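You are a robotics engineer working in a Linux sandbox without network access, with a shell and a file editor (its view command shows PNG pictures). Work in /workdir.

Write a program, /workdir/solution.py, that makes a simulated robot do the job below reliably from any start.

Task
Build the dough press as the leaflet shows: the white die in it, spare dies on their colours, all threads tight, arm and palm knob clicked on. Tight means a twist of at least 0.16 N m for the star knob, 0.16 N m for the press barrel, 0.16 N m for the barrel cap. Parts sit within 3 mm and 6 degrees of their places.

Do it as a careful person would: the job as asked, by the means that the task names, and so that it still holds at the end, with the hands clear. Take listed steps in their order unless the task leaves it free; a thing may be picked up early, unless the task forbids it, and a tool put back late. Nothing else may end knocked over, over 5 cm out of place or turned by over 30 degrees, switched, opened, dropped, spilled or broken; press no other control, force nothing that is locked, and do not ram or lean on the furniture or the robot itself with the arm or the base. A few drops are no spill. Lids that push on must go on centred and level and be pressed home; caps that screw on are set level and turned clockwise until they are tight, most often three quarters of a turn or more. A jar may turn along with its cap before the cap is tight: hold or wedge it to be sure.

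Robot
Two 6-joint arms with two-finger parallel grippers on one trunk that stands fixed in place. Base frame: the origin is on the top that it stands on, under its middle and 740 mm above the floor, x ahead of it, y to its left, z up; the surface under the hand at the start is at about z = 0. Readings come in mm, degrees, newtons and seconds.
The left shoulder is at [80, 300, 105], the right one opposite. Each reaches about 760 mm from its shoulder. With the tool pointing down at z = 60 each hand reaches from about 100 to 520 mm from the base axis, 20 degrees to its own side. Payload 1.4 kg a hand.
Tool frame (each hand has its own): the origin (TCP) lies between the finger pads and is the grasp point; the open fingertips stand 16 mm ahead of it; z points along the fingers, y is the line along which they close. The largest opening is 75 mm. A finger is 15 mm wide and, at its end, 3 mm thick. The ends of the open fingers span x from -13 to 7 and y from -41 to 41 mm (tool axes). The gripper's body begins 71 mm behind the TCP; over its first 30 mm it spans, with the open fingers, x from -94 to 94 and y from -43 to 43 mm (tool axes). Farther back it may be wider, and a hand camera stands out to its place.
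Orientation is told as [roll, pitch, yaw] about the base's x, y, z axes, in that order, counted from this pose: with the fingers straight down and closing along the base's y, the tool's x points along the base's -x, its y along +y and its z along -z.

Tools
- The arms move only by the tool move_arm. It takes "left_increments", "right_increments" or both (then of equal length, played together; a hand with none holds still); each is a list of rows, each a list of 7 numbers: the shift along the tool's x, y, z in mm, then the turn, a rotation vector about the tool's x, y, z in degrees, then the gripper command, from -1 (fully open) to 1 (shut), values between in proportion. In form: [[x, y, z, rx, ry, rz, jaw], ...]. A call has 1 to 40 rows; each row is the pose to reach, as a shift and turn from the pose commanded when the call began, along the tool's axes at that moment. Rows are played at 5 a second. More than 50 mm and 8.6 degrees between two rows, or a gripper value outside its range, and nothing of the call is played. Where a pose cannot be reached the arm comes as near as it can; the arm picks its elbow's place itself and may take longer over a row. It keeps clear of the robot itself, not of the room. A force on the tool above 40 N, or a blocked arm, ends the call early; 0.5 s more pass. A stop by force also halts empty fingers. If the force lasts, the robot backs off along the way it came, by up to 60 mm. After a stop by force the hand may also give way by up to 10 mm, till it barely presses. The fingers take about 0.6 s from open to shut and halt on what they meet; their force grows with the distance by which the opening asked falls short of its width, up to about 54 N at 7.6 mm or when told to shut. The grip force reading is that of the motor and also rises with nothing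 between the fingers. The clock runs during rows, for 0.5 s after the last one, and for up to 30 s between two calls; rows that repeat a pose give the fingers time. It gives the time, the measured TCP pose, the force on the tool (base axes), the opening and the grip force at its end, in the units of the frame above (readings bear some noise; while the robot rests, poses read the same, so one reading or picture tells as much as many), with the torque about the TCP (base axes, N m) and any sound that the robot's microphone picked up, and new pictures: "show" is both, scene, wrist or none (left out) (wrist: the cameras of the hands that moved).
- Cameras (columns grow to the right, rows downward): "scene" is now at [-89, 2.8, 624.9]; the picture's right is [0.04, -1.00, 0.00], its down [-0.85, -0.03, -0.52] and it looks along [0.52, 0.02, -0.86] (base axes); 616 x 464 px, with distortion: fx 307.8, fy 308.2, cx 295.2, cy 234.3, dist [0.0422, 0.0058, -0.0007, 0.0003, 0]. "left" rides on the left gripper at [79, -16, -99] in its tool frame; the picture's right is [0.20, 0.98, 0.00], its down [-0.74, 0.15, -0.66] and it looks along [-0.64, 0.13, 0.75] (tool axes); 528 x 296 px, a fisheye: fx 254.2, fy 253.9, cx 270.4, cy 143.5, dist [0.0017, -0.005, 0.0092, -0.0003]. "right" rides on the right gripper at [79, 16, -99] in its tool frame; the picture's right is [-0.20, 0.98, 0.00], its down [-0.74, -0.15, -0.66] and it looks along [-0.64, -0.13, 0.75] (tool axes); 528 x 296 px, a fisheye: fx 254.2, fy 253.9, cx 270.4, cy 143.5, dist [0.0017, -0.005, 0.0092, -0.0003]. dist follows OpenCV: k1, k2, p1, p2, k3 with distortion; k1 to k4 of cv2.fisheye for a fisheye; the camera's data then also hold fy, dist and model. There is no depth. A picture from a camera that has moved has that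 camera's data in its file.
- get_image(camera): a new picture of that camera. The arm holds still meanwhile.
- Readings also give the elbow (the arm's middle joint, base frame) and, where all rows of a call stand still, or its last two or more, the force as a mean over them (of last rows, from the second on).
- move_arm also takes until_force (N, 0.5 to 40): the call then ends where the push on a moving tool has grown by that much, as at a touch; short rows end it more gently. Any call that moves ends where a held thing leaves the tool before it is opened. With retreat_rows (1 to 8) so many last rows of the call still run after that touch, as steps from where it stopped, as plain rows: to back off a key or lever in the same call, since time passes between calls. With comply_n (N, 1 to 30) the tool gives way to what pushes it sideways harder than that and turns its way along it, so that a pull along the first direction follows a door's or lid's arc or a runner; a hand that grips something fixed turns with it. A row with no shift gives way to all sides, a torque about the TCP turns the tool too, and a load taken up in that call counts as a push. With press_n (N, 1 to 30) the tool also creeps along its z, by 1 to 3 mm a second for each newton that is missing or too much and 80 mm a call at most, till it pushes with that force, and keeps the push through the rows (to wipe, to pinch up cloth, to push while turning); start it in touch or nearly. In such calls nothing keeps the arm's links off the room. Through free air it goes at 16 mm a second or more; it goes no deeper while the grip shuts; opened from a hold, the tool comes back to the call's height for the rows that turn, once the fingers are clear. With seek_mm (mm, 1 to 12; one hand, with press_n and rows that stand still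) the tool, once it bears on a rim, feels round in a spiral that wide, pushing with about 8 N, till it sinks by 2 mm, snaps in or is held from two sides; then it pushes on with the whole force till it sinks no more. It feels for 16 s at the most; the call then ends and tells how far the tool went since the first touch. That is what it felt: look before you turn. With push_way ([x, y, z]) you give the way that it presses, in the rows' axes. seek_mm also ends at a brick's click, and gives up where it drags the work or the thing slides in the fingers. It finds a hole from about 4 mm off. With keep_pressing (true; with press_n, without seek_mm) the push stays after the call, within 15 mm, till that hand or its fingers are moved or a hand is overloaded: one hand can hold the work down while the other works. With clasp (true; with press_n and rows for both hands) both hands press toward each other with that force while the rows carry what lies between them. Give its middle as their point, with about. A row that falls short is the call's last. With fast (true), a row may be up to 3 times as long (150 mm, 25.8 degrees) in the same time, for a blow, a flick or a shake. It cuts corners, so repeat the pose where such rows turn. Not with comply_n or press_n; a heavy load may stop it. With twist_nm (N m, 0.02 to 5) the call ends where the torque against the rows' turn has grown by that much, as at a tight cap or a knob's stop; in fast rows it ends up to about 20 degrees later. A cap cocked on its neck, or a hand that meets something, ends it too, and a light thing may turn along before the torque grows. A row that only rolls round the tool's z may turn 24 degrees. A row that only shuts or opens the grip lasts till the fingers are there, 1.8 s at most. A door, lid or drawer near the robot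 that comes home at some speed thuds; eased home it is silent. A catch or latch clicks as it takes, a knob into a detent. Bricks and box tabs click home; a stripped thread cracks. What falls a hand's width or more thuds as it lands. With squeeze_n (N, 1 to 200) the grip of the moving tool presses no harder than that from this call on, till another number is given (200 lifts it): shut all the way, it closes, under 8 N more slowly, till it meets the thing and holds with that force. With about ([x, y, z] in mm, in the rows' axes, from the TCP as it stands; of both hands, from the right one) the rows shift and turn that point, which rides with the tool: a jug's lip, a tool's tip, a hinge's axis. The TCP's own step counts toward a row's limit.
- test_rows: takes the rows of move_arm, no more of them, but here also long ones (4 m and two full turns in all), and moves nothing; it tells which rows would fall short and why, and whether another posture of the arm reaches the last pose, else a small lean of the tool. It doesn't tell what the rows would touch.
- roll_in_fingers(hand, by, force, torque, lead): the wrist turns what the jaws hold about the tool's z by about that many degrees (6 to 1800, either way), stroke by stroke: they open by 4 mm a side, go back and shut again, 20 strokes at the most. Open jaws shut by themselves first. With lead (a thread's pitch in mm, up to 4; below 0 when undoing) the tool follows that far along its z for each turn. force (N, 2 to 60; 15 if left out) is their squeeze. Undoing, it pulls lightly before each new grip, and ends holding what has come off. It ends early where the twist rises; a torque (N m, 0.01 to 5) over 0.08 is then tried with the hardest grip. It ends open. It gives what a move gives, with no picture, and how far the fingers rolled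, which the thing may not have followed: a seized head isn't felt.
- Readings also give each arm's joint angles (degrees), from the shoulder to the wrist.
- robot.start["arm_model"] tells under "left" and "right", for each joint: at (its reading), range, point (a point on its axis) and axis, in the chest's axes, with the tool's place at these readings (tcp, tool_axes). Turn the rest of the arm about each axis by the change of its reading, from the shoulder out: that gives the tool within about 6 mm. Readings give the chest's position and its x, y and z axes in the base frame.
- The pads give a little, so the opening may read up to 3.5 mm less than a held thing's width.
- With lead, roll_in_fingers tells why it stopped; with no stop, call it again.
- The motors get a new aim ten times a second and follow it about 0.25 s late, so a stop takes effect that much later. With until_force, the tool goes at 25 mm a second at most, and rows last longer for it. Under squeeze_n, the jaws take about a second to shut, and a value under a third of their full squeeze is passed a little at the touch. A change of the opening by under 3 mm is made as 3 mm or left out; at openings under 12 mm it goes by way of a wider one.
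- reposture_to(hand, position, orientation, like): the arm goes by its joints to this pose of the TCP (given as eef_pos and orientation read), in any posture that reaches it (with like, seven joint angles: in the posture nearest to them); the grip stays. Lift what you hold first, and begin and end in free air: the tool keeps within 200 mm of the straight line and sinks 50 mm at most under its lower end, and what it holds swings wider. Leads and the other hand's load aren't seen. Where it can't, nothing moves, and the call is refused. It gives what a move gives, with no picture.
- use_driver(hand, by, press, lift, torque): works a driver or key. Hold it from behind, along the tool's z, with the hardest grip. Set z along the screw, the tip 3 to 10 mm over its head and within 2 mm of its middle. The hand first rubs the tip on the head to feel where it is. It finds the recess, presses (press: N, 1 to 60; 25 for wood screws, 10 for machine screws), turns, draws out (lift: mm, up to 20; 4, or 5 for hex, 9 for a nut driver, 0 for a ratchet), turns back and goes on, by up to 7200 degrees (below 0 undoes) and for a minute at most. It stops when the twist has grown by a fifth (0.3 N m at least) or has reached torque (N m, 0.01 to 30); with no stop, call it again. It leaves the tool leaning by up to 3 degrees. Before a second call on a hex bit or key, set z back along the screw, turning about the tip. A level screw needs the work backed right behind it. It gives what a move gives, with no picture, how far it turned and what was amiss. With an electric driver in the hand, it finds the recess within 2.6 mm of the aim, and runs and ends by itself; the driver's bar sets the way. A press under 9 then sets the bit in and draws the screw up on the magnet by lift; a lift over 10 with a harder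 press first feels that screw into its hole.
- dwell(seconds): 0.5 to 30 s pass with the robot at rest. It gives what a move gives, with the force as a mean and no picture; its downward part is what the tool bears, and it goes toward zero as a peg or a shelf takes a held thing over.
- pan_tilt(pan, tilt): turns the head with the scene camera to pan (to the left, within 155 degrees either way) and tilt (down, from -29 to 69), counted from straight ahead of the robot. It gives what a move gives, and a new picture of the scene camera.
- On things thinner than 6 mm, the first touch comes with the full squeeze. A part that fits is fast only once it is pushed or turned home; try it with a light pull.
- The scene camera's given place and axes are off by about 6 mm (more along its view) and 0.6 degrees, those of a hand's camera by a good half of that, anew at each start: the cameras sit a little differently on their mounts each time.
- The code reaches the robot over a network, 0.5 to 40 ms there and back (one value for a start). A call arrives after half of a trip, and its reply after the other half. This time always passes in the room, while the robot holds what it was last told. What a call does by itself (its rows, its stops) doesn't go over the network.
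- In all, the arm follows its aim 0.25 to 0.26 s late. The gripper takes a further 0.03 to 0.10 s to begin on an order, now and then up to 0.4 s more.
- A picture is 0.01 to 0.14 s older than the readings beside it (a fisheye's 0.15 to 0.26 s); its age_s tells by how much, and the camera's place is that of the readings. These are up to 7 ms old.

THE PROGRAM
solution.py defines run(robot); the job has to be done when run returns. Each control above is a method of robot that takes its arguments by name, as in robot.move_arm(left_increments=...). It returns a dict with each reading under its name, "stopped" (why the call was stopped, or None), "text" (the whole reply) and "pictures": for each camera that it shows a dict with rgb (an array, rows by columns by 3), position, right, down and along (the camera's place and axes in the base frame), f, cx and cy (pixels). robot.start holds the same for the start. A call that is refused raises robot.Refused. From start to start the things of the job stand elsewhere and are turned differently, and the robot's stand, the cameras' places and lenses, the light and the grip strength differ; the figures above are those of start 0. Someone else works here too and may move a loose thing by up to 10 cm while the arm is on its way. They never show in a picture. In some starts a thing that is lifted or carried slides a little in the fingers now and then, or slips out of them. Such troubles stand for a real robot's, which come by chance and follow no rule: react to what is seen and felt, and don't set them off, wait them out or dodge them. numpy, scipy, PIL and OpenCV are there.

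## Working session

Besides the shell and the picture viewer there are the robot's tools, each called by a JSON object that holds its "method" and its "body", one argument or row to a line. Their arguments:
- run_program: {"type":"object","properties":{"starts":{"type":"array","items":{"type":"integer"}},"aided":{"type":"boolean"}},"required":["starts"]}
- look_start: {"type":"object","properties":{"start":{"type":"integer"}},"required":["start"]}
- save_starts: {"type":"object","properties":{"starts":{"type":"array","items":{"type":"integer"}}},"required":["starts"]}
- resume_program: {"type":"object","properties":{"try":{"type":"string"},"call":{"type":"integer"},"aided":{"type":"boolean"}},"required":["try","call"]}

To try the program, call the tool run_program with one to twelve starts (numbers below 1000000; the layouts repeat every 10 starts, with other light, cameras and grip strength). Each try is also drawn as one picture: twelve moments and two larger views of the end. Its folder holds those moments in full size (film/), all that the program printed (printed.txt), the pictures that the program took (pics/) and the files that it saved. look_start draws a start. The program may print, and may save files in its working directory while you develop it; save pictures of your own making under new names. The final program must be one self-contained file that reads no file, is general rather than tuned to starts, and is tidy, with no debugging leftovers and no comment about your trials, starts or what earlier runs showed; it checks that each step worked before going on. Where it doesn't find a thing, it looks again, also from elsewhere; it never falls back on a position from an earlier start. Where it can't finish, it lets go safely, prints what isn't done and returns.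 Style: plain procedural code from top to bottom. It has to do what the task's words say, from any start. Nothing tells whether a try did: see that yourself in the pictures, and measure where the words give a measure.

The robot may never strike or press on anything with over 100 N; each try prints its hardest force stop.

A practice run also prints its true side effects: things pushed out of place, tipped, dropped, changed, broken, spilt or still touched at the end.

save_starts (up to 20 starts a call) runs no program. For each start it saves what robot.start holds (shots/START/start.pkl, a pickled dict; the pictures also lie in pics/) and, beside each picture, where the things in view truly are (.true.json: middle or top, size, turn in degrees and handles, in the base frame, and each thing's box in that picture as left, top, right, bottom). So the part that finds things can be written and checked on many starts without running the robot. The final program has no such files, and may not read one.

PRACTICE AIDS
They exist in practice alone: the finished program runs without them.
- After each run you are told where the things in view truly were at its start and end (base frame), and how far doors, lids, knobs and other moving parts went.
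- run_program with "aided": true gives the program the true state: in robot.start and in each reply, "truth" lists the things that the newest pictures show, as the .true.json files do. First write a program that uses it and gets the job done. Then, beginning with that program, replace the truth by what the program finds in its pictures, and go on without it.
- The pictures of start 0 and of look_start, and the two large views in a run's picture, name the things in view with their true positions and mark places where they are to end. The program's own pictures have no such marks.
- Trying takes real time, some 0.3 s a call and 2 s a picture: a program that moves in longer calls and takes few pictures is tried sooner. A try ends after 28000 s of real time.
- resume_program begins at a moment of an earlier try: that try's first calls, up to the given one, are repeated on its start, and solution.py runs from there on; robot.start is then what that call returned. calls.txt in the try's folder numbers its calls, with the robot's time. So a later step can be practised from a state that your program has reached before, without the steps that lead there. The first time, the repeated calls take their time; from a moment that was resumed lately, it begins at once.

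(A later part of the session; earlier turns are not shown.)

```bash
cd /workdir; cat src/30_vision.py src/40_belief.py src/45_look.py
```

```text
# ---------------------------------------------------------------- matching shapes with pictures
# Here a pose T is that of a shape in the camera's frame, and its uncertainty that of a twist in the shape's own frame.

def project(picture, points):
    k = picture['dist']
    if picture['model'] == 'fisheye':
        r = np.maximum(np.hypot(points[..., 0], points[..., 1]), 1e-9)
        a = np.arctan2(r, points[..., 2])
        scale = a * (1 + a ** 2 * (k[0] + a ** 2 * (k[1] + a ** 2 * (k[2] + a ** 2 * k[3])))) / r
        x, y = points[..., 0] * scale, points[..., 1] * scale
    else:
        depth = np.maximum(points[..., 2], 1e-3)
        x, y = points[..., 0] / depth, points[..., 1] / depth
        r = np.minimum(x * x + y * y, 9.0)
        scale = 1 + r * (k[0] + r * (k[1] + r * k[4]))
        x, y = x * scale + 2 * k[2] * x * y + k[3] * (r + 2 * x * x), y * scale + 2 * k[3] * x * y + k[2] * (r + 2 * y * y)
    return np.stack([picture['f'] * x + picture['cx'], picture['fy'] * y + picture['cy']], -1)


def in_frame(picture, pixels):
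    height, width = picture['rgb'].shape[:2]
    inside = ((pixels > 4) & (pixels < (width - 5, height - 5))).all(-1)
    if picture['model'] == 'fisheye':
        inside &= norm(pixels - (picture['cx'], picture['cy']), axis=-1) < 1.03 * picture['f']
    return inside


def edge_points(form, T):
    """The shape's edge points, those on roundings moved to the outline as the camera sees it."""
    points, ways, radius = form['edges'][:, :3], form['edges'][:, 3:6], form['edges'][:, 6:7]
    sight = inv(T)[:3, 3] - points
    sight -= ways * (sight * ways).sum(1, keepdims=True)
    c = np.clip(radius / (norm(sight, axis=1, keepdims=True) + 1e-9), -1, 1)
    return points + radius * (unit(sight) * c + np.cross(ways, unit(sight)) * np.sqrt(1 - c * c))


def unhidden(points, others):
    """Which points (in the camera's frame) none of the other shapes hides."""
    free = np.ones(len(points), bool)
    for form, T, grown in others:
        middle = apply(T, form['middle'][None])[0]
        near = np.flatnonzero(free & (norm(np.cross(unit(points), middle), axis=1) < form['size'] + grown))
        if len(near):
            free[near] = ~blocked(form['solids'], apply(inv(T), points[near]), inv(T)[:3, 3], grown)
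    return free


def shaded(eye, points, centres, radii):
    """Which points the balls hide from the eye."""
    way, off = (points - eye)[..., None, :], centres - eye[..., None, :]
    along = np.clip((off * way).sum(-1) / (way * way).sum(-1), 0, 1)
    return (norm(along[..., None] * way - off, axis=-1) < radii).any(-1)


def visible(picture, form, T, others):
    points = apply(T, edge_points(form, T))
    index = np.flatnonzero(in_frame(picture, project(picture, points)) & (points[:, 2] > 10))
    index = index[~shaded(np.zeros(3), points[index], *picture['arms'])]
    return index[unhidden(points[index], [(form, T, -0.15)] * form['hides itself'] + others)]


def edge_normals(picture, form, T, index):
    points = edge_points(form, T)[index]
    pixels = project(picture, apply(T, points))
    way = unit(project(picture, apply(T, points + 0.2 * form['edges'][index, 3:6])) - pixels)
    return points, pixels, np.c_[-way[:, 1], way[:, 0]]


def prepare(picture):
    """Adds to a picture its brightness and colour channels and the strength of its edges in eight directions."""
    smooth = cv2.GaussianBlur(picture['rgb'].astype(np.float32), (0, 0), 0.6)
    channels = smooth @ np.array([[0.33, 0.34, 0.33], [1, -1, 0], [0.5, 0.5, -1]], np.float32).T
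    level = cv2.GaussianBlur(channels[..., 0], (0, 0), 2.5) + 25
    gx, gy = (cv2.Sobel(channels, -1, k, 1 - k, scale=1 / 8) / level[..., None] for k in (1, 0))
    even, odd = (gx * gx - gy * gy).sum(-1), 2 * (gx * gy).sum(-1)
    power = np.hypot(even, odd) + 1e-9
    ridges = [power / (power + FAINT ** 2) * (0.5 + 0.5 * (even * np.cos(a) + odd * np.sin(a)) / power) ** 4
              for a in np.arange(8, dtype=np.float32) * np.pi / 4]
    return {**picture, 'smooth': smooth, 'channels': channels, 'level': level, 'ridges': {0: np.array(ridges)}}


def ridge_maps(picture, width):
    if width not in picture['ridges']:
        disc = cv2.getStructuringElement(cv2.MORPH_ELLIPSE, (int(width) | 1,) * 2)
        maps = np.array([cv2.GaussianBlur(cv2.dilate(m, disc), (0, 0), 0.7 * width) for m in picture['ridges'][0]])
        picture['ridges'][width] = maps - 0.6 * maps.mean(0)
    return picture['ridges'][width]


def search(picture, form, T, cov, others, count):
    """The poses around T whose edges fall best on the picture's, by random search from coarse to fine."""
    index = visible(picture, form, T, others)
    if len(index) < 12:
        return []
    index = index[::max(1, len(index) // 90)]
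    points, pixels, normals = edge_normals(picture, form, T, index)
    facing = np.round(angle(normals[:, 1], normals[:, 0]) / 22.5).astype(int) % 8
    weights = form['edges'][index, 7] / form['edges'][index, 7].sum()
    root = np.linalg.cholesky(cov + 1e-8 * np.eye(6))
    random = np.random.default_rng(0)

    def seen_at(draws):
        return project(picture, apply(T @ twist(draws @ root.T), points))

    def merit(draws, width):
        at = np.clip(np.round(seen_at(draws)), 0, np.array(picture['level'].shape[::-1]) - 1).astype(int)
        return ridge_maps(picture, width)[facing, at[..., 1], at[..., 0]] @ weights - 0.002 * (draws ** 2).sum(1)

    draws = random.normal(size=(count, 6))
    wander = np.sqrt(((seen_at(draws[:40]) - pixels) ** 2).sum(-1).mean()) + 1e-6
    widths = [w for w in (6, 4, 2.5, 1.5, 1) if w <= max(1.5, wander / 2.5)]
    draws = draws[np.argsort(-merit(draws, widths[0]))[:12]]
    for width in widths:
        for _ in range(3):
            steps = random.normal(size=(len(draws), 20, 6)) * random.uniform(0.3, 1.3, (len(draws), 20, 1))
            steps[:, 0] = 0
            tries = draws[:, None] + steps * min(0.7, 1.3 * width / wander)
            merits = merit(tries.reshape(-1, 6), width).reshape(len(draws), -1)
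            draws = tries[np.arange(len(draws)), merits.argmax(1)]
        draws = draws[np.argsort(-merits.max(1))[:max(3, len(draws) * 2 // 3)]]
    return list(T @ twist(draws[:2] @ root.T))


FAINT = 0.04
ACROSS = np.arange(-6, 6.01, 0.5)


def nearest_edges(picture, pixels, normals, reach):
    """For each pixel, how far along its normal the picture has an edge, and how clear that is."""
    profiles = 0
    for k in (-1, 0, 1):
        at = (pixels + k * normals[:, ::-1] * (1, -1))[:, None] + normals[:, None] * ACROSS[:, None]
        profiles += cv2.remap(picture['channels'], at.astype(np.float32), None, cv2.INTER_CUBIC, borderMode=cv2.BORDER_REPLICATE)
    level = cv2.remap(picture['level'], pixels[:, None].astype(np.float32), None, cv2.INTER_LINEAR, borderMode=cv2.BORDER_REPLICATE)
    slope = norm(profiles[:, 2:] - profiles[:, :-2], axis=-1) / (3 * level)
    before, here, after = slope[:, :-2], slope[:, 1:-1], slope[:, 2:]
    peak = (here >= before) & (here > after)
    offset = ACROSS[2:-2] + 0.25 * peak * (before - after) / np.minimum(before - 2 * here + after, -1e-6)
    clear = peak * here ** 2 / (here ** 2 + FAINT ** 2)
    best = np.arange(len(pixels)), (clear * np.sqrt(here) * np.exp(-0.5 * (offset / reach) ** 2)).argmax(1)
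    return offset[best], clear[best]


def refine(picture, form, T, expected, cov, others):
    """Draws the shape's edges on to the picture's; gives the pose, how well it matches and what it tells."""
    prior = inv(cov + 1e-8 * np.eye(6))
    for k, reach in enumerate((2.5, 2.0, 1.5, 1.2, 1.0, 0.8, 0.8)):
        if k in (0, 3):
            index = visible(picture, form, T, others)
            if len(index) < 12:
                return None
        points, pixels, normals = edge_normals(picture, form, T, index)
        offset, clear = nearest_edges(picture, pixels, normals, reach)
        slopes = np.stack([((project(picture, apply(T, points + 0.01 * e)) - pixels) * normals).sum(1) * 100 for e in np.eye(3)], 1)
        slopes = np.c_[slopes, np.radians(np.cross(points, slopes))]
        weights = form['edges'][index, 7]
        trusted = slopes.T * (weights * clear / (1 + (offset / (0.7 * reach)) ** 2) ** 2 / 0.5)
        information, pull = trusted @ slopes, trusted @ offset
        away = untwist(inv(expected) @ T)
        step = np.linalg.solve(information + prior, pull - prior @ away)
        T = T @ twist(step)
    hits = clear * np.exp(-0.5 * (offset / 0.8) ** 2)
    return {'pose': T, 'information': information, 'pull': pull - information @ step, 'match': hits @ weights / weights.sum(),
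            'amount': weights.sum(), 'strain': away @ prior @ away, 'pixels': pixels, 'hits': hits}


def fit(picture, form, T, cov, others, count=800):
    fits = [refine(picture, form, start, T, cov, others) for start in search(picture, form, T, cov, others, count) + [T]]
    return max(filter(None, fits), key=lambda f: f['match'] * f['amount'] ** 0.3 * (1 - 0.004 * f['strain']), default=None)


# ---------------------------------------------------------------- what is known
# One Kalman filter holds the arms' errors and the poses of cameras and things. Each pose is given in the frame of
# what the thing is on (None: the table), and has six rows of the covariance.

BENDS = np.array([0, 0, 0, 0, 0, 0, 0, 0.8, 0.8, 3, 4, 0, -0.22, -0.04, -0.03, -0.04, -0.14, -0.12])
BEND_DOUBT = np.array([2, 1.5, 1.5, 2, 2, 2.5, 0, 1, 1, 2, 2, 0, 0.05, 0.03, 0.03, 0.04, 0.04, 0.04])
WOBBLE = spread(0.5, 0.18)
MOUNT = spread((2.5, 2.5, 4.5), 0.35)
NUDGED = spread((3, 3, 0.2), (0.2, 0.2, 3))
SLID = spread(4, 5)


def new_rows(cov):
    """Adds rows to the filter and returns their slice."""
    n = len(JOB['cov'])
    JOB['cov'] = np.pad(JOB['cov'], (0, len(cov)))
    JOB['cov'][n:, n:] = cov
    return slice(n, n + len(cov))


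def believe(name, pose, cov, on=None):
    """Sets where a thing is, and forgets what was known of it."""
    rows = JOB['things'][name]['rows'] if name in JOB['things'] else new_rows(cov)
    JOB['cov'][rows] = JOB['cov'][:, rows] = 0
    JOB['cov'][rows, rows] = cov
    JOB['things'][name] = {'pose': pose, 'on': on, 'rows': rows}


def doubt(name, cov):
    rows = JOB['things'][name]['rows']
    JOB['cov'][rows, rows] += cov


def read_pose(hand):
    reading = JOB['reading']
    roll, pitch, yaw = reading[hand + '_orientation']
    return shift(*reading[hand + '_eef_pos']) @ turn('z', yaw) @ turn('y', pitch) @ turn('x', roll) @ DOWN


def given_pose(picture):
    T = shift(*picture['position'])
    left, _, right = np.linalg.svd(np.array([picture['right'], picture['down'], picture['along']]).T)
    T[:3, :3] = left @ right
    return T


def bend_terms(hand, q, strain):
    """What a joint's true angle differs from its motor's by: an offset, sag under the hand's weight, and play."""
    return np.c_[np.eye(6), np.diag(joint_twists(hand, q)[1]), np.diag(np.tanh(np.broadcast_to(strain, 6) / 0.4))]


def posture(hand):
    """The true joint angles."""
    arm = JOB[hand]
    return arm['motors'] + bend_terms(hand, arm['motors'], arm['command'] - arm['motors']) @ arm['bends'] - 0.08 * arm['push']


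def locate(name):
    """A thing's pose, and the twist by which each row of the filter moves it."""
    if name is None:
        return np.eye(4), np.zeros((6, len(JOB['cov'])))
    thing = JOB['things'][name]
    T, slopes = locate(thing['on'])
    if name in SIDE:
        arm, q = JOB[name], posture(name)
        slopes[:, arm['rows']] = adjoint(T) @ joint_twists(name, q)[0] @ bend_terms(name, q, arm['command'] - arm['motors'])
        T = T @ forward(name, q)
    T = T @ thing['pose']
    slopes[:, thing['rows']] += adjoint(T)
    return T, slopes


def where(name):
    if name is None:
        return np.eye(4)
    thing = JOB['things'][name]
    return where(thing['on']) @ (forward(name, posture(name)) @ thing['pose'] if name in SIDE else thing['pose'])


def relative(name, to):
    """A thing's pose in another's frame, the slopes of that pose, and its uncertainty."""
    (T, slopes), (base, base_slopes) = locate(name), locate(to)
    slopes = adjoint(inv(T)) @ (slopes - base_slopes)
    return inv(base) @ T, slopes, slopes @ JOB['cov'] @ slopes.T


def learn(name, to, measured, information, pull=np.zeros(6)):
    """Takes in a measurement of a thing's pose in another's frame."""
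    change = np.zeros(len(JOB['cov']))
    for _ in range(2):
        T, slopes, cov = relative(name, to)
        gain = JOB['cov'] @ slopes.T @ inv(np.eye(6) + information @ cov)
        step = gain @ (information @ (untwist(inv(T) @ measured) + slopes @ change) + pull) - change
        change += step
        for thing in JOB['things'].values():
            thing['pose'] = thing['pose'] @ twist(step[thing['rows']])
        for hand in SIDE:
            JOB[hand]['bends'] = JOB[hand]['bends'] + step[JOB[hand]['rows']]
    cov = JOB['cov'] - gain @ information @ slopes @ JOB['cov']
    JOB['cov'] = (cov + cov.T) / 2


def learn_fit(name, camera, found, coarseness=1.0):
    """Takes in a fit, allowing for what the shapes and pictures are off by."""
    T, middle = found['pose'], form_of(name)['middle']
    far = norm(apply(T, middle[None])) / 150
    carry = adjoint(shift(*middle))
    floor = carry @ spread(0.15 * far * coarseness, 0.15 * coarseness) @ carry.T
    sight = np.r_[unit(middle - inv(T)[:3, 3]), 0, 0, 0]
    soften = inv(np.eye(6) + found['information'] @ (floor + np.outer(sight, sight) * (0.6 * far * coarseness) ** 2))
    learn(name, camera, T, soften @ found['information'], soften @ found['pull'])


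def fade_wobble(hand):
    """The part of the tool's error that no term explains holds only near the posture in which it was seen."""
    arm, tool = JOB[hand], JOB['things'][hand]
    keep = 0.97 * np.exp(-norm(arm['motors'] - arm['seen at']) / 30)
    arm['seen at'] = arm['motors']
    tool['pose'] = twist(keep * untwist(tool['pose']))
    JOB['cov'][tool['rows']] *= keep
    JOB['cov'][:, tool['rows']] *= keep
    doubt(hand, (1 - keep ** 2) * WOBBLE)


def forget_bends(hand, share):
    rows = JOB[hand]['rows']
    JOB['cov'][rows, rows] += np.diag(share * BEND_DOUBT) ** 2


def form_of(name):
    return hand_shape(JOB['reading'][name + '_opening']) if name in SIDE else SHAPES[name]


def known_things():
    return [name for name in SHAPES if not lost(name)]


def loose(name):
    return name in STEPS and JOB['things'][name]['on'] is None


def covers(eye, but, margin=-0.3):
    """The shapes that may hide a thing from a camera at this pose; loose parts are grown by the margin."""
    return [(form_of(name), inv(eye) @ where(name), 1.5 if name in SIDE else margin if loose(name) else -0.3)
            for name in known_things() + list(SIDE) if name not in (*but, *FLAT)] + [(TRUNK, inv(eye), 0)]


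def start_belief():
    JOB.update({'cov': np.zeros((0, 0)), 'things': {}, 'wood': {}, 'last': {}, 'not at': {}, 'tries': 0, 'done': [],
                'walls': np.array([620.0, 600.0]), 'napkin': np.array([[-5000.0, 0.0]])})
    for name in SHAPES:
        believe(name, NOWHERE, spread(0, 0))
    for hand in SIDE:
        motors = inverse(hand, read_pose(hand))
        JOB[hand] = {'motors': motors, 'command': motors, 'seen at': motors, 'bends': BENDS, 'sag': np.zeros(6),
                     'rows': new_rows(np.diag(BEND_DOUBT ** 2)), 'opening': 75.0, 'adrift': True, 'push': np.zeros(6)}
        foot = adjoint(shift(60, 300 * SIDE[hand]))
        believe(hand + ' foot', np.eye(4), foot @ spread((1, 1, 2), (0.6, 0.6, 0)) @ foot.T)
        believe(hand, np.eye(4), WOBBLE, hand + ' foot')
        believe(hand + ' camera', inv(read_pose(hand)) @ given_pose(JOB['reading']['pictures'][hand]), MOUNT, hand)
    believe('head', np.eye(4), spread(0, 0))
    believe('scene camera', np.eye(4), spread((5, 5, 9), 0.6), 'head')


# ---------------------------------------------------------------- looking

def arm_shade(hand, count):
    """The first so many balls that cover an arm, in the base frame."""
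    centres, radii = arm_balls(hand, posture(hand), 0)
    return apply(where(hand + ' foot'), centres[:count]), radii[:count]


def take_in(camera, picture):
    if camera in SIDE:
        fade_wobble(camera)
    else:
        JOB['things']['head']['pose'] = given_pose(picture)
    centres, radii = map(np.concatenate, zip(*(arm_shade(hand, LINKS if hand == camera else BULK) for hand in SIDE)))
    return {**prepare(picture), 'camera': camera + ' camera', 'arms': (apply(inv(where(camera + ' camera')), centres), radii)}


def look(camera):
    return take_in(camera, act('get_image', camera=camera)['pictures'][camera])


def match(name, picture, leeway):
    """Fits a thing's shape to a picture near where it is believed to be."""
    T, _, cov = relative(name, picture['camera'])
    others = covers(where(picture['camera']), [name], -0.3 if loose(name) else 8)
    return fit(picture, form_of(name), T, 2 * cov + leeway + spread(0.7, 0.5), others)


def spot(name, picture, leeways=(0,), least=0.5):
    """Corrects the belief by a picture, allowing in turn for these movements of the thing.

    Tells whether the thing is seen there; None if it is out of sight.
    """
    for leeway in leeways:
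        found = match(name, picture, leeway)
        if not found or found['amount'] < 15:
            return None
        if found['match'] > least and found['strain'] < 20:
            doubt(name, leeway)
            learn_fit(name, picture['camera'], found)
            return True
        least = np.clip(found['match'] + 0.12, least, least + 0.12)
    return False


def watch(hand, point, subjects, beside=None, near=190, others=None):
    """Brings a hand's camera to where it sees a point between its fingers; best from the side of a camera beside it.

    It leaves room for these postures of the other arm. Tells whether it found such a place.
    """
    turns, slants, rolls, ranges = (a.ravel() for a in np.meshgrid(
        np.arange(0, 360, 12), (25, 40, 55, 70, 84), (-80, -40, 0, 40, 80), near * np.array([1, 1.25, 1.6])))
    mount = JOB['things'][hand + ' camera']['pose']
    poses = (shift(*point) @ turn('z', turns) @ turn('y', -slants) @ DOWN @ turn('z', rolls) @ shift(z=-ranges)
             @ turn('x', 7 * SIDE[hand]) @ turn('y', 28) @ shift(*-mount[:3, 3]))
    q = joints_for(hand, poses)
    able = slack(hand, q) > 3
    if not able.any():
        return False
    q, eyes, ranges = q[able], poses[able] @ mount, ranges[able]
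    sights, gaps = unit(point - eyes[:, :3, 3]), room(hand, q, 75, others=others)
    costs = ranges / 50 + (q[:, 5] / 90) ** 2 + (np.maximum(38 - gaps, 0) / 8) ** 2 + whim(len(q)) / 2
    marks = point + ring(24, 0)[::6, :3]
    costs += 12 * shaded(eyes[:, None, :3, 3], marks, *arm_shade(other_hand(hand), None)).mean(1)
    if beside:
        costs += 5 * (sights @ unit(point - where(beside)[:3, 3])) ** 2 + 2 * sights[:, 2] ** 2
    best = [i for i in np.argsort(costs) if gaps[i] > 20][:25]
    if not best:
        return False
    hidden = [1 - unhidden(apply(inv(eye), marks), covers(eye, [*subjects, *SIDE], 12)).mean() for eye in eyes[best]]
    JOB[hand]['opening'] = 75.0
    travel(hand, q[best[np.argmin(costs[best] + 12 * np.array(hidden))]], 3)
    return True
```

```bash
cd /workdir; cat src/47_find.py src/50_room.py
```

```text
# ---------------------------------------------------------------- finding things
# A tint is log(red / green), log(blue / green) and log(brightness), less those of the table's wood.

def dots(r, z, x=0.0, y=0.0, count=8):
    a = np.arange(count) * 2 * np.pi / count
    return np.c_[x + r * np.cos(a), y + r * np.sin(a), np.full(count, z)]


TINTS = {'red': ((0.68, 0.18, -0.38), (0.14, 0.13, 0.4)), 'yellow': ((0.07, -0.83, -0.35), (0.1, 0.26, 0.5)),
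         'green': ((-0.76, -0.19, -0.45), (0.15, 0.12, 0.4)), 'blue': ((-0.58, 0.78, -0.38), (0.14, 0.13, 0.4)),
         'white': ((-0.17, 0.28, 0.28), (0.06, 0.08, 0.3)), 'orange': ((0.44, -0.44, -0.35), (0.11, 0.18, 0.4)),
         'steel': ((-0.18, 0.29, -0.25), (0.07, 0.09, 0.4)), 'black': ((-0.16, 0.29, -0.85), (0.08, 0.12, 0.3)),
         'brass': ((0.15, -0.95, -0.55), (0.15, 0.3, 0.7)), 'neck': ((0.02, -0.25, -0.4), (0.1, 0.3, 0.45)),
         'wood': ((0.03, 0.0, -0.15), (0.07, 0.09, 0.4)), 'pale wood': ((-0.03, 0.03, 0.15), (0.05, 0.07, 0.35)),
         'dark wood': ((0.085, 0.02, -0.36), (0.035, 0.07, 0.22)), 'napkin': ((-0.36, 0.06, -0.4), (0.11, 0.11, 0.5))}
PATCHES = {**{name: {name[:-4]: np.r_[dots(18, 12), dots(8, 12, count=4)]} for name in [*POCKETS, 'white die']},
           'stand': {'white': np.array([(x, y, 16) for x in (-122, -80, -20, 70, 122) for y in (-5, 62)]),
                     **{name[:-4]: dots(8, 12, x, POCKET_ROW, 3) for name, x in POCKETS.items()}},
           'leaflet': {'white': np.array([(134 * f - 96, y, 265 * f) for f in (0.03, 0.3, 0.6, 0.9) for y in (-203, -60, 100, 203)])},
           **dict.fromkeys(['left board', 'right board'], {'dark wood': outline(corners(112, 112), 8, gap=40)[:, :3]}),
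           'cleaning pin': {'orange': line((0, 0, 26), (0, 0, 60), gap=5)[:, :3]}, 'drip cup': {'steel': np.r_[dots(16, 33), dots(6, 33, count=3)]},
           'press arm': {'white': np.array([(x, y, 11) for x in (-11, 20, 34, 48) for y in (-5, 5)]), 'neck': dots(24, 19, 90)},
           'star knob': {'black': dots(11, 19)}, 'barrel': {'brass': np.r_[dots(22, 6, count=6), dots(20, 43, count=5), dots(20, 78, count=6)]},
           'plunger': {'white': dots(16, 6), 'steel': line((0, 0, 25), (0, 0, 110), gap=10)[:, :3]},
           'barrel cap': {'brass': np.r_[dots(25, 14), dots(14, 16, count=4)]},
           'palm knob': {'pale wood': np.r_[dots(13, 30), dots(4, 33, count=3)]}}
RESTS = {'cleaning pin': (0, 90), 'drip cup': (0, 90), 'star knob': (0, 90), 'barrel': (0, 93), 'plunger': (0, 100),
         'palm knob': (0, 65, 90)}
FIXTURES = ('stand', 'leaflet', 'left board', 'right board')
ON_THE_LEFT = ('left board', *POCKETS, 'white die', 'cleaning pin', 'drip cup')
TABLE = np.array([[-70.0, -540.0], [660.0, 730.0]])
NOWHERE = shift(-5000)


def lost(name):
    return where(name)[0, 3] < -2000


def support(x, y):
    """The height of the surface at a place, and how far the nearest edge of a board or of the stand's plate is."""
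    stand, *boards = ((abs(apply(inv(where(name)), np.stack([x, y, 0 * x], -1))[..., :2]) - half).max(-1)
                      for name, half in (('stand', (134, 74)), ('left board', 125), ('right board', 125)))
    return np.where(stand < 0, PLATE_TOP, 8.0 * (np.min(boards, 0) < 0)), abs(np.array([stand, *boards])).min(0)


def ground(picture, but=()):
    """For every third pixel, the point of the table behind it, and whether no arm or known thing but these is in the way."""
    eye = where(picture['camera'])
    if 'rays' not in picture:
        pixels = np.stack(np.meshgrid(*(np.arange(1.0, n, 3) for n in picture['level'].shape[::-1])), -1)
        lens = np.array([[picture['f'], 0, picture['cx']], [0, picture['fy'], picture['cy']], [0, 0, 1]])
        model = cv2.fisheye if picture['model'] == 'fisheye' else cv2
        rays = model.undistortPoints(pixels.reshape(-1, 1, 2), lens, np.array(picture['dist'], float))[:, 0]
        picture['rays'] = np.c_[rays, np.ones(len(rays))], in_frame(picture, pixels)
    rays, usable = picture['rays']
    points = rays * ((eye[2, 3] - 9) / np.maximum(-rays @ eye[2, :3], 1e-3))[:, None]
    placed = apply(eye, points)
    free = usable.ravel() & (abs(placed[:, :2] - TABLE.mean(0)) < (TABLE[1] - TABLE[0]) / 2 + 300).all(1)
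    free[free] = ~shaded(np.zeros(3), points[free], *picture['arms'])
    free[free] = unhidden(points[free], covers(eye, but))
    return placed.reshape(*usable.shape, 3), free.reshape(usable.shape)


def tints_of(picture, but=()):
    """Each pixel's tint, and whether it may show a thing that is not yet known."""
    points, free = ground(picture, but)
    logs = np.log(picture['smooth'] + 6) @ np.array([[1, -1, 0], [0, -1, 1], [1 / 3] * 3], np.float32).T
    bare = free & (abs(points[..., :2] - (300, 50)) < (260, 500)).all(-1)
    if bare.sum() > 1500 and not but:
        on_board = support(*points[bare][:, :2].T)[0][:, None] > 0
        JOB['wood'][picture['camera']] = np.median(logs[1::3, 1::3][bare] - on_board * TINTS['dark wood'][0], 0)
    free = cv2.resize(free.astype(np.float32), None, fx=3, fy=3)
    return logs - JOB['wood'].get(picture['camera'], (0.26, -0.43, 4.67)), np.pad(free, (0, 2))[:logs.shape[0], :logs.shape[1]]


def likeness(tints, colour):
    """How like a colour each pixel is, and how unlike the table."""
    own, table = (1 / (1 + (((tints - TINTS[c][0]) / TINTS[c][1]) ** 2).sum(-1) ** 2 / 16) for c in (colour, 'wood'))
    return own if 'wood' in colour else own * own / (own + table)


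def colour_merit(name, picture, maps, free, poses):
    """How well the thing's colours are seen where these poses put them, and how little of the first is seen around."""
    def share(values, points):
        at = np.round(project(picture, points)).astype(int)
        u, v = np.clip(at[..., 0], 0, free.shape[1] - 1), np.clip(at[..., 1], 0, free.shape[0] - 1)
        weights = free[v, u] * (points[..., 2] > 0)
        return (values[v, u] * weights).sum(-1) / np.maximum(weights.sum(-1), 0.6 * weights.shape[-1])

    T, form, patches = inv(where(picture['camera'])) @ poses, SHAPES[name], PATCHES[name]
    inner = np.mean([share(maps[colour], apply(T, points)) for colour, points in patches.items()], 0)
    if name in FIXTURES:
        halo = apply(T, (form['edges'][::len(form['edges']) // 20, :3] - form['middle']) * 1.12 + form['middle'])
    else:
        halo = apply(T, next(iter(patches.values())).mean(0)[None]) + dots(min(form['size'], 50) + 8, 0, count=12)
    return inner, share(maps[next(iter(patches))], halo) * (name != 'stand')


def strayed(name):
    """Whether a part has gone from where it was; it may then have fallen over, or on to the stand."""
    return name in STEPS and name in JOB['last']


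def resting_poses(name, lying):
    """The ways in which a thing may stand, and perhaps lie, its middle over the origin."""
    form, poses = SHAPES[name], []
    for tilt in RESTS.get(name, (0,)) if lying else (0,):
        T = turn('y', tilt) @ shift(*-form['middle'])
        T = shift(z=-apply(T, form['edges'][:, :3])[:, 2].min()) @ T if tilt else shift(*-form['middle'][:2])
        headings = (np.arange(-135, -44, 7.5) if name == 'stand' else np.arange(-16, 17, 8) if name in FIXTURES
                    else np.arange(0, 360, 15) if tilt or name == 'press arm' else [0])
        poses += list(turn('z', np.array(headings)) @ T)
    return np.array(poses)


def resting_doubt(name, pose):
    """How far from a guessed pose a thing may lie; at a board's edge it may lean."""
    middle, size = SHAPES[name]['middle'], SHAPES[name]['size']
    centre = apply(pose, middle[None])[0]
    if name in FIXTURES:
        cov = spread((9, 9, 0.3), (0.15, 0.15, 3))
    else:
        leaning = support(*centre[:2])[1] < size
        heading = 18 if name == 'star knob' else 7
        cov = spread((4, 4, 3), (9, 9, heading)) if leaning else spread((4, 4, 0.7), (1.5, 1.5, heading))
    carry = adjoint(inv(pose) @ shift(*centre))
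    return carry @ cov @ carry.T


def come_to_rest(name, pose, eye):
    """Slides a seen pose along the line of sight till the thing rests, flat or leaning on a board's edge; gives its doubt too."""
    form = SHAPES[name]
    centre = apply(pose, form['middle'][None])[0]
    way, tilt = angle(pose[1, 2], pose[0, 2]), lean(pose)
    rest = min(RESTS.get(name, (0,)), key=lambda rest: abs(rest - tilt))
    level = turn('z', way) @ turn('y', rest - tilt) @ turn('z', -way) @ shift(*-centre) @ pose
    ways, tilts = np.meshgrid(np.arange(0, 360, 10), np.arange(0, 33, 1.5))
    tries = turn('z', ways) @ turn('y', tilts) @ turn('z', -ways) @ level
    points = apply(tries, form['edges'][::2, :3]) - (0, 0, form['edges'][:, 2].min())
    for _ in range(3):
        heights = (support(points[..., 0] + centre[0], points[..., 1] + centre[1])[0] - points[..., 2]).max(-1) + 0.01 * tilts
        heights[np.cumsum(heights > heights[0, 0] + 0.3, 0) > 0] = np.inf
        centre = centre + (centre - eye) * (heights.min() - centre[2]) / (centre - eye)[2]
    best = np.unravel_index(heights.argmin(), heights.shape)
    slant = min(7, 250 / form['size']) if support(*centre[:2])[1] < 9 else 3 if tilts[best] else 1
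    carry = adjoint(inv(tries[best]))
    return shift(*centre) @ tries[best], carry @ spread((50, 50, 0.5 + slant / 4), (slant, slant, 18)) @ carry.T


def clearance(points, but=()):
    """How far points are from the robot's feet and the known things that stand on the table or the boards."""
    gaps = distance(TRUNK['solids'], points)
    for name in known_things():
        if name not in (*but, *FLAT):
            gaps = np.minimum(gaps, distance(SHAPES[name]['solids'], apply(inv(where(name)), points)))
    return gaps


def middle_of(name):
    return apply(where(name), SHAPES[name]['middle'][None])[0]


def expected(name):
    """Where a lost thing is looked for first: where it last was, or else on its side of the stand."""
    if name in JOB['last'] or name == 'stand':
        return JOB['last'].get(name, TABLE.mean(0))
    return middle_of('stand')[:2] + ((280, 0) if name == 'leaflet' else (20, 290 if name in ON_THE_LEFT else -290))


def lose(name):
    if not lost(name):
        JOB['last'][name] = middle_of(name)[:2]
    believe(name, NOWHERE, spread(0, 0))


def sightings(name, picture, tints, free):
    """Fits of a lost thing at the places where its colours are, each with its merit."""
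    form, eye, under = SHAPES[name], where(picture['camera']), ['stand'] * strayed(name)
    rests = resting_poses(name, name == 'barrel' or strayed(name))
    maps = {colour: likeness(tints, colour) for colour in PATCHES[name]}
    if name == 'palm knob':
        grey = picture['channels'][..., 0] + 6
        around = cv2.medianBlur(np.minimum(grey, 255).astype(np.uint8), 31 if picture['camera'] == 'scene camera' else 81)
        maps['pale wood'] *= np.clip((grey / around - 1.02) / 0.1, 0, 1)
    low, high = expected(name) + [[-170], [170]] if name in FIXTURES else TABLE
    gap = 10 if name in FIXTURES else 5
    x, y = (a.ravel() for a in np.mgrid[low[0]:high[0]:gap, low[1]:high[1]:gap])
    places = shift(x, y, support(x, y)[0] * (name not in FIXTURES))
    if name not in FIXTURES:
        glow = cv2.dilate(cv2.blur(next(iter(maps.values())) * free, (3, 3)), np.ones((21, 21)))
        patch = apply(rests, next(iter(PATCHES[name].values()))).mean(1)
        at = project(picture, apply(inv(eye), places[:, None, :3, 3] + patch[::2]))
        at = np.clip(at, 0, np.array(free.shape[::-1]) - 1).astype(int)
        places = places[(glow[at[..., 1], at[..., 0]].max(1) > 0.25) & (clearance(places[:, :3, 3] + (0, 0, 4), under) > 8)]
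    if not len(places):
        return []
    merits = np.array([np.subtract(*colour_merit(name, picture, maps, free, places @ rest)) for rest in rests])
    least, found = max(0.12, 0.4 * merits.max()), []
    for _ in range(3 if name in FIXTURES else 10 if strayed(name) else 6):
        if merits.max() < least:
            break
        around = norm((places - places[merits.max(0).argmax()])[:, :2, 3], axis=1) < max(25, 0.45 * form['size'])
        here, merits = merits * around, merits * ~around
        for k in np.flatnonzero(here.max(1) >= here.max() * (0.75 if lean(rests[-1]) else 1)):
            i = here[k].argmax()
            guess = places[i] @ rests[k]
            believe(name, guess, resting_doubt(name, guess))
            seen = match(name, picture, 0)
            if seen:
                inner, outer = colour_merit(name, picture, maps, free, eye @ seen['pose'])
                whole = unhidden(apply(seen['pose'], edge_points(form, seen['pose'])), [(form, seen['pose'], -0.15)]) @ form['edges'][:, 7]
                place = places[i, :3, 3] + (0, 0, 4)
                merit = (seen['match'] * np.sqrt(max(inner - 0.7 * outer, 0)) * (seen['amount'] / whole) ** 0.3
                         / (1 + (norm(place[:2] - expected(name)) / 520) ** 4) * (0.8 if place[2] > PLATE_TOP else 1)
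                         * 0.7 ** sum(norm(place[:2] - other) < 20 for other in JOB['not at'].get(name, [])))
                found.append({**seen, 'name': name, 'guess': guess, 'place': place, 'merit': merit, 'under': under})
    believe(name, NOWHERE, spread(0, 0))
    return found


def scan(picture, names):
    """Looks for those of the things that are lost all over a picture; the best sightings take their places first."""
    names = [name for name in names if lost(name)]
    tinted = {stray: tints_of(picture, ['stand'] * stray) for stray in set(map(strayed, names))}
    found = [seen for name in names for seen in sightings(name, picture, *tinted[strayed(name)])]
    for seen in sorted((seen for seen in found if seen['merit'] > 0.44), key=lambda seen: -seen['merit']):
        name, eye = seen['name'], where(picture['camera'])
        gaps = clearance(np.r_[[seen['place']], apply(eye @ seen['pose'], SHAPES[name]['edges'][::4, :3])], seen['under'])
        if lost(name) and (name in FIXTURES or gaps[0] > 12 and gaps.min() > -7):
            if name in FIXTURES or name == 'cleaning pin' and not lean(seen['guess']):
                believe(name, seen['guess'], resting_doubt(name, seen['guess']) + spread((50, 50, 0), (0, 0, 10)))
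            else:
                believe(name, *come_to_rest(name, eye @ seen['pose'], eye[:3, 3]))
            learn_fit(name, picture['camera'], seen, 1 if name in FIXTURES else 2)
    if lost('holder') and not lost('cleaning pin'):
        believe('holder', shift(*middle_of('cleaning pin')[:2]), spread(0, 0))


def chart(picture):
    """Notes where the table ends at the walls, and what the checked napkin covers."""
    tints, unknown = tints_of(picture)
    points, free = ground(picture)
    wood = np.maximum(likeness(tints, 'wood'), likeness(tints, 'dark wood'))[1::3, 1::3]
    for k, middle in enumerate((-280, 340)):
        strip = free & (abs(points[..., 1 - k] - middle) < 110) & (points[..., k] > 420)
        order = np.argsort(points[strip][:, k])
        if len(order) > 40:
            JOB['walls'][k] = points[strip][order[np.cumsum(wood[strip][order] - 0.5).argmax()], k]
    x, y = np.mgrid[TABLE[0, 0]:JOB['walls'][0]:5, TABLE[0, 1]:JOB['walls'][1]:5]
    at = project(picture, apply(inv(where(picture['camera'])), np.stack([x, y, 0 * x + 6], -1)))
    cloth = cv2.remap(cv2.blur(likeness(tints, 'napkin') * unknown, (3, 3)), at.astype(np.float32), None, cv2.INTER_LINEAR) > 0.5
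    cloth = cv2.morphologyEx(cloth.astype(np.uint8), cv2.MORPH_OPEN, np.ones((3, 3)))
    cloth = cv2.morphologyEx(cloth, cv2.MORPH_CLOSE, cv2.getStructuringElement(cv2.MORPH_ELLIPSE, (11, 11)))
    labels = cv2.connectedComponents(cloth)[1]
    areas = np.bincount(labels.ravel(), cloth.ravel())
    if areas.max() > 100:
        JOB['napkin'] = np.stack([x, y], -1)[labels == areas.argmax()]


def napkin_gap(points):
    return cKDTree(JOB['napkin']).query(points[..., :2])[0]


# ---------------------------------------------------------------- room for the arms

LINK_BALLS = {1: [(0, 0, z, 42) for z in (0, 55, 110, 165, 215, 264)],
              2: [(-60, 0, z, 40) for z in (30, 85, 140, 195, 245)] + [(-42, 0, 0, 48)],
              3: [(0, 0, 37, 40), (0, 0, 74, 40), (-38, 0, 40, 34), (-60, 0, 72, 42)]}
HAND_BALLS = [(-44, 0, -135, 36), (-44, 0, -105, 36), (-78, 0, -100, 20)]
HAND_BALLS += [(x, y, -82, 20) for x in (-78, -44, -10) for y in (-27, 0, 27)]
CAMERA_BALLS = [(79, -16, -101, 21), (45, -12, -116, 13), (15, -6, -130, 13)]
TIP = 17.0
FINGER_BALLS = [(4.7, 1.4, TIP - 2, 2), (-4.3, 1.4, TIP - 2, 2), (4, 2.2, 3, 3), (-11, 2, 3, 3), (3, 3.2, -10, 4.5),
                (-21, 2.5, -10, 4.5), (0, 7, -28, 8), (-17, 7, -28, 8), (-34, 6, -28, 8), (-5, 14, -54, 16), (-30, 14, -54, 16),
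                (-55, 11, -50, 14), (-79, 13, -62, 17)]
POLE = [drum(50, 0, 50), drum(36, 0, 105, -12), hull([(x - z * 0.267, y, z) for x, y in corners(24, 24) for z in (0, 700)])]
PLATES = {hand: [prism(corners(36, 100, 60, 300 * s), 0, 6)] for hand, s in SIDE.items()}
BASES = {hand: [drum(42, 0, 105, 60, 300 * s)] for hand, s in SIDE.items()}
TRUNK = {'solids': sum([*BASES.values(), *PLATES.values()], POLE), 'middle': np.zeros(3), 'size': 1000}
LINKS = sum(map(len, LINK_BALLS.values()))
BULK = LINKS + len(HAND_BALLS) + len(CAMERA_BALLS)
FAR = 60.0
PARKED = np.array([0, -35, 95, 15, 90, 0.0])


def other_hand(hand):
    return 'left' if hand == 'right' else 'right'


def arm_balls(hand, q, opening, load=None):
    """Balls that cover an arm: their centres and radii. Those of the links come first, those of fingers and load last."""
    frames = link_frames(hand, q)
    fingers = np.array(FINGER_BALLS) + (0, opening / 2, 0, 0)
    tool = [HAND_BALLS, np.array(CAMERA_BALLS) * (1, SIDE[hand], 1, 1), fingers, fingers * (1, -1, 1, 1)]
    if load:
        points = edge_points(SHAPES[load[0]], shift(300, 0, 300))
        points = apply(load[1], points[::max(1, len(points) // 40)])
        tool.append(np.c_[points, np.zeros(len(points))])
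    groups = {k: np.array(balls, float) for k, balls in {**LINK_BALLS, 6: np.vstack(tool)}.items()}
    return (np.concatenate([apply(frames[k], balls[:, :3]) for k, balls in groups.items()], -2),
            np.concatenate([balls[:, 3] for balls in groups.values()]))


def load_of(hand):
    return next(((name, JOB['things'][name]['pose']) for name in known_things() if JOB['things'][name]['on'] == hand), None)


def room(hand, q, opening, load=None, skip=(), finger_worth=1.0, others=None):
    """The least gap between an arm at these true joint angles and all else; gaps at fingertips and load may count for more.

    The other arm counts, with a margin, in the given postures or else in its present one.
    """
    centres, radii = arm_balls(hand, q, opening, load)
    other = other_hand(hand)
    placed = apply(where(hand + ' foot'), centres)
    gaps = np.minimum(placed[..., 2], distance(POLE + PLATES[hand] + PLATES[other] + BASES[other], centres))
    gaps[..., 2:] = np.minimum(gaps[..., 2:], (JOB['walls'] - placed[..., 2:, :2]).min(-1))
    own = norm(centres[..., LINKS:, None, :] - centres[..., None, :4, :], axis=-1).min(-1) - radii[0]
    gaps[..., LINKS:] = np.minimum(gaps[..., LINKS:], np.minimum(own, distance(BASES[hand], centres[..., LINKS:, :])))
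    for name in known_things():
        if name not in skip and JOB['things'][name]['on'] != hand:
            form, T = SHAPES[name], where(name)
            near = norm(placed - apply(T, form['middle'][None]), axis=-1) < form['size'] + radii + FAR
            gaps[near] = np.minimum(gaps[near], distance(form['solids'], apply(inv(T), placed[near])))
    theirs, sizes = arm_balls(other, others or [posture(other)], JOB[other]['opening'])
    margins = np.where(np.arange(len(sizes)) < 4, 22, 32)
    for centre, radius in zip(theirs[:, sizes > 7].reshape(-1, 3), np.tile((sizes + margins)[sizes > 7], len(theirs))):
        if abs(centre[1] - np.clip(centre[1], centres[..., 1].min(), centres[..., 1].max())) < 170:
            gaps = np.minimum(gaps, norm(centres - centre, axis=-1) - radius)
    gaps = gaps - radii
    gaps[..., radii < 9] *= finger_worth
    return np.minimum(gaps[..., 1:].min(-1), FAR)


def joints_for(hand, T):
    """The true joint angles that put the tool at a pose."""
    return inverse(hand, inv(where(hand + ' foot')) @ T @ inv(JOB['things'][hand]['pose']))


def slack(hand, q):
    """How far, in degrees, the motors are from their limits and the wrist from the first axis."""
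    motors = q - (posture(hand) - JOB[hand]['motors'])
    pitches = np.radians(np.cumsum(motors[..., 1:4], -1))
    out = SHOULDER + (np.sin(pitches) * (UPPER_ARM, FOREARM, WRIST)).sum(-1) - FOREARM_RISE * np.cos(pitches[..., 1])
    return np.minimum(np.minimum(motors - LOWEST, HIGHEST - motors).min(-1), (out - 105) / 3)


def find_way(hand, goal):
    """A smooth way in joint space that keeps clear of things, bent at random till it does."""
    start, load = posture(hand), load_of(hand)
    opening = JOB['reading'][hand + '_opening'] if load else JOB[hand]['opening']
    along = np.linspace(0, 1, int(np.clip(abs(goal - start).max() / 2.5, 8, 36)))[:, None]
    straight = start + along * (goal - start)
    bows = np.sin(np.pi * along * (1, 2, 3)) / (1, 2, 3)
    ends = room(hand, straight[[0, -1]], opening, load)
    strayed = np.minimum(along, 1 - along)[:, 0] * len(along) * 4
    wanted = np.minimum(32, np.where(along[:, 0] < 0.5, ends[0], ends[1]) + strayed)
    least = min(0, *slack(hand, straight[[0, -1]]))
    random = np.random.default_rng(len(along) + int(JOB['reading']['time']))
    best = np.zeros((3, 6))
    for k, scatter in enumerate((0, 6, 12, 20, 10, 5, 3, 25, 15, 8, 4)):
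        tries = best + scatter * random.normal(size=(70 if k else 1, 3, 6)) * random.uniform(0.2, 1, (70 if k else 1, 1, 1))
        tries[0] = best
        ways = straight + bows @ tries
        gaps = room(hand, ways, opening, load)
        lack = np.maximum(wanted - gaps, 0) + 8 * np.maximum(least - slack(hand, ways), 0)
        costs = (lack ** 2).mean(1) + 0.2 * lack.max(1) ** 2 + 0.25 * norm(np.diff(ways, axis=1), axis=2).sum(1)
        i = costs.argmin()
        best = tries[i]
        fair = (gaps[i] >= np.minimum(wanted - 3, 10)).all() and slack(hand, ways[i]).min() > least - 2
        if lack[i].max() < 4 and k in (0, 4, 5) or fair and k >= 6:
            return ways[i]
    raise RuntimeError('found no clear way for the %s arm' % hand)
```

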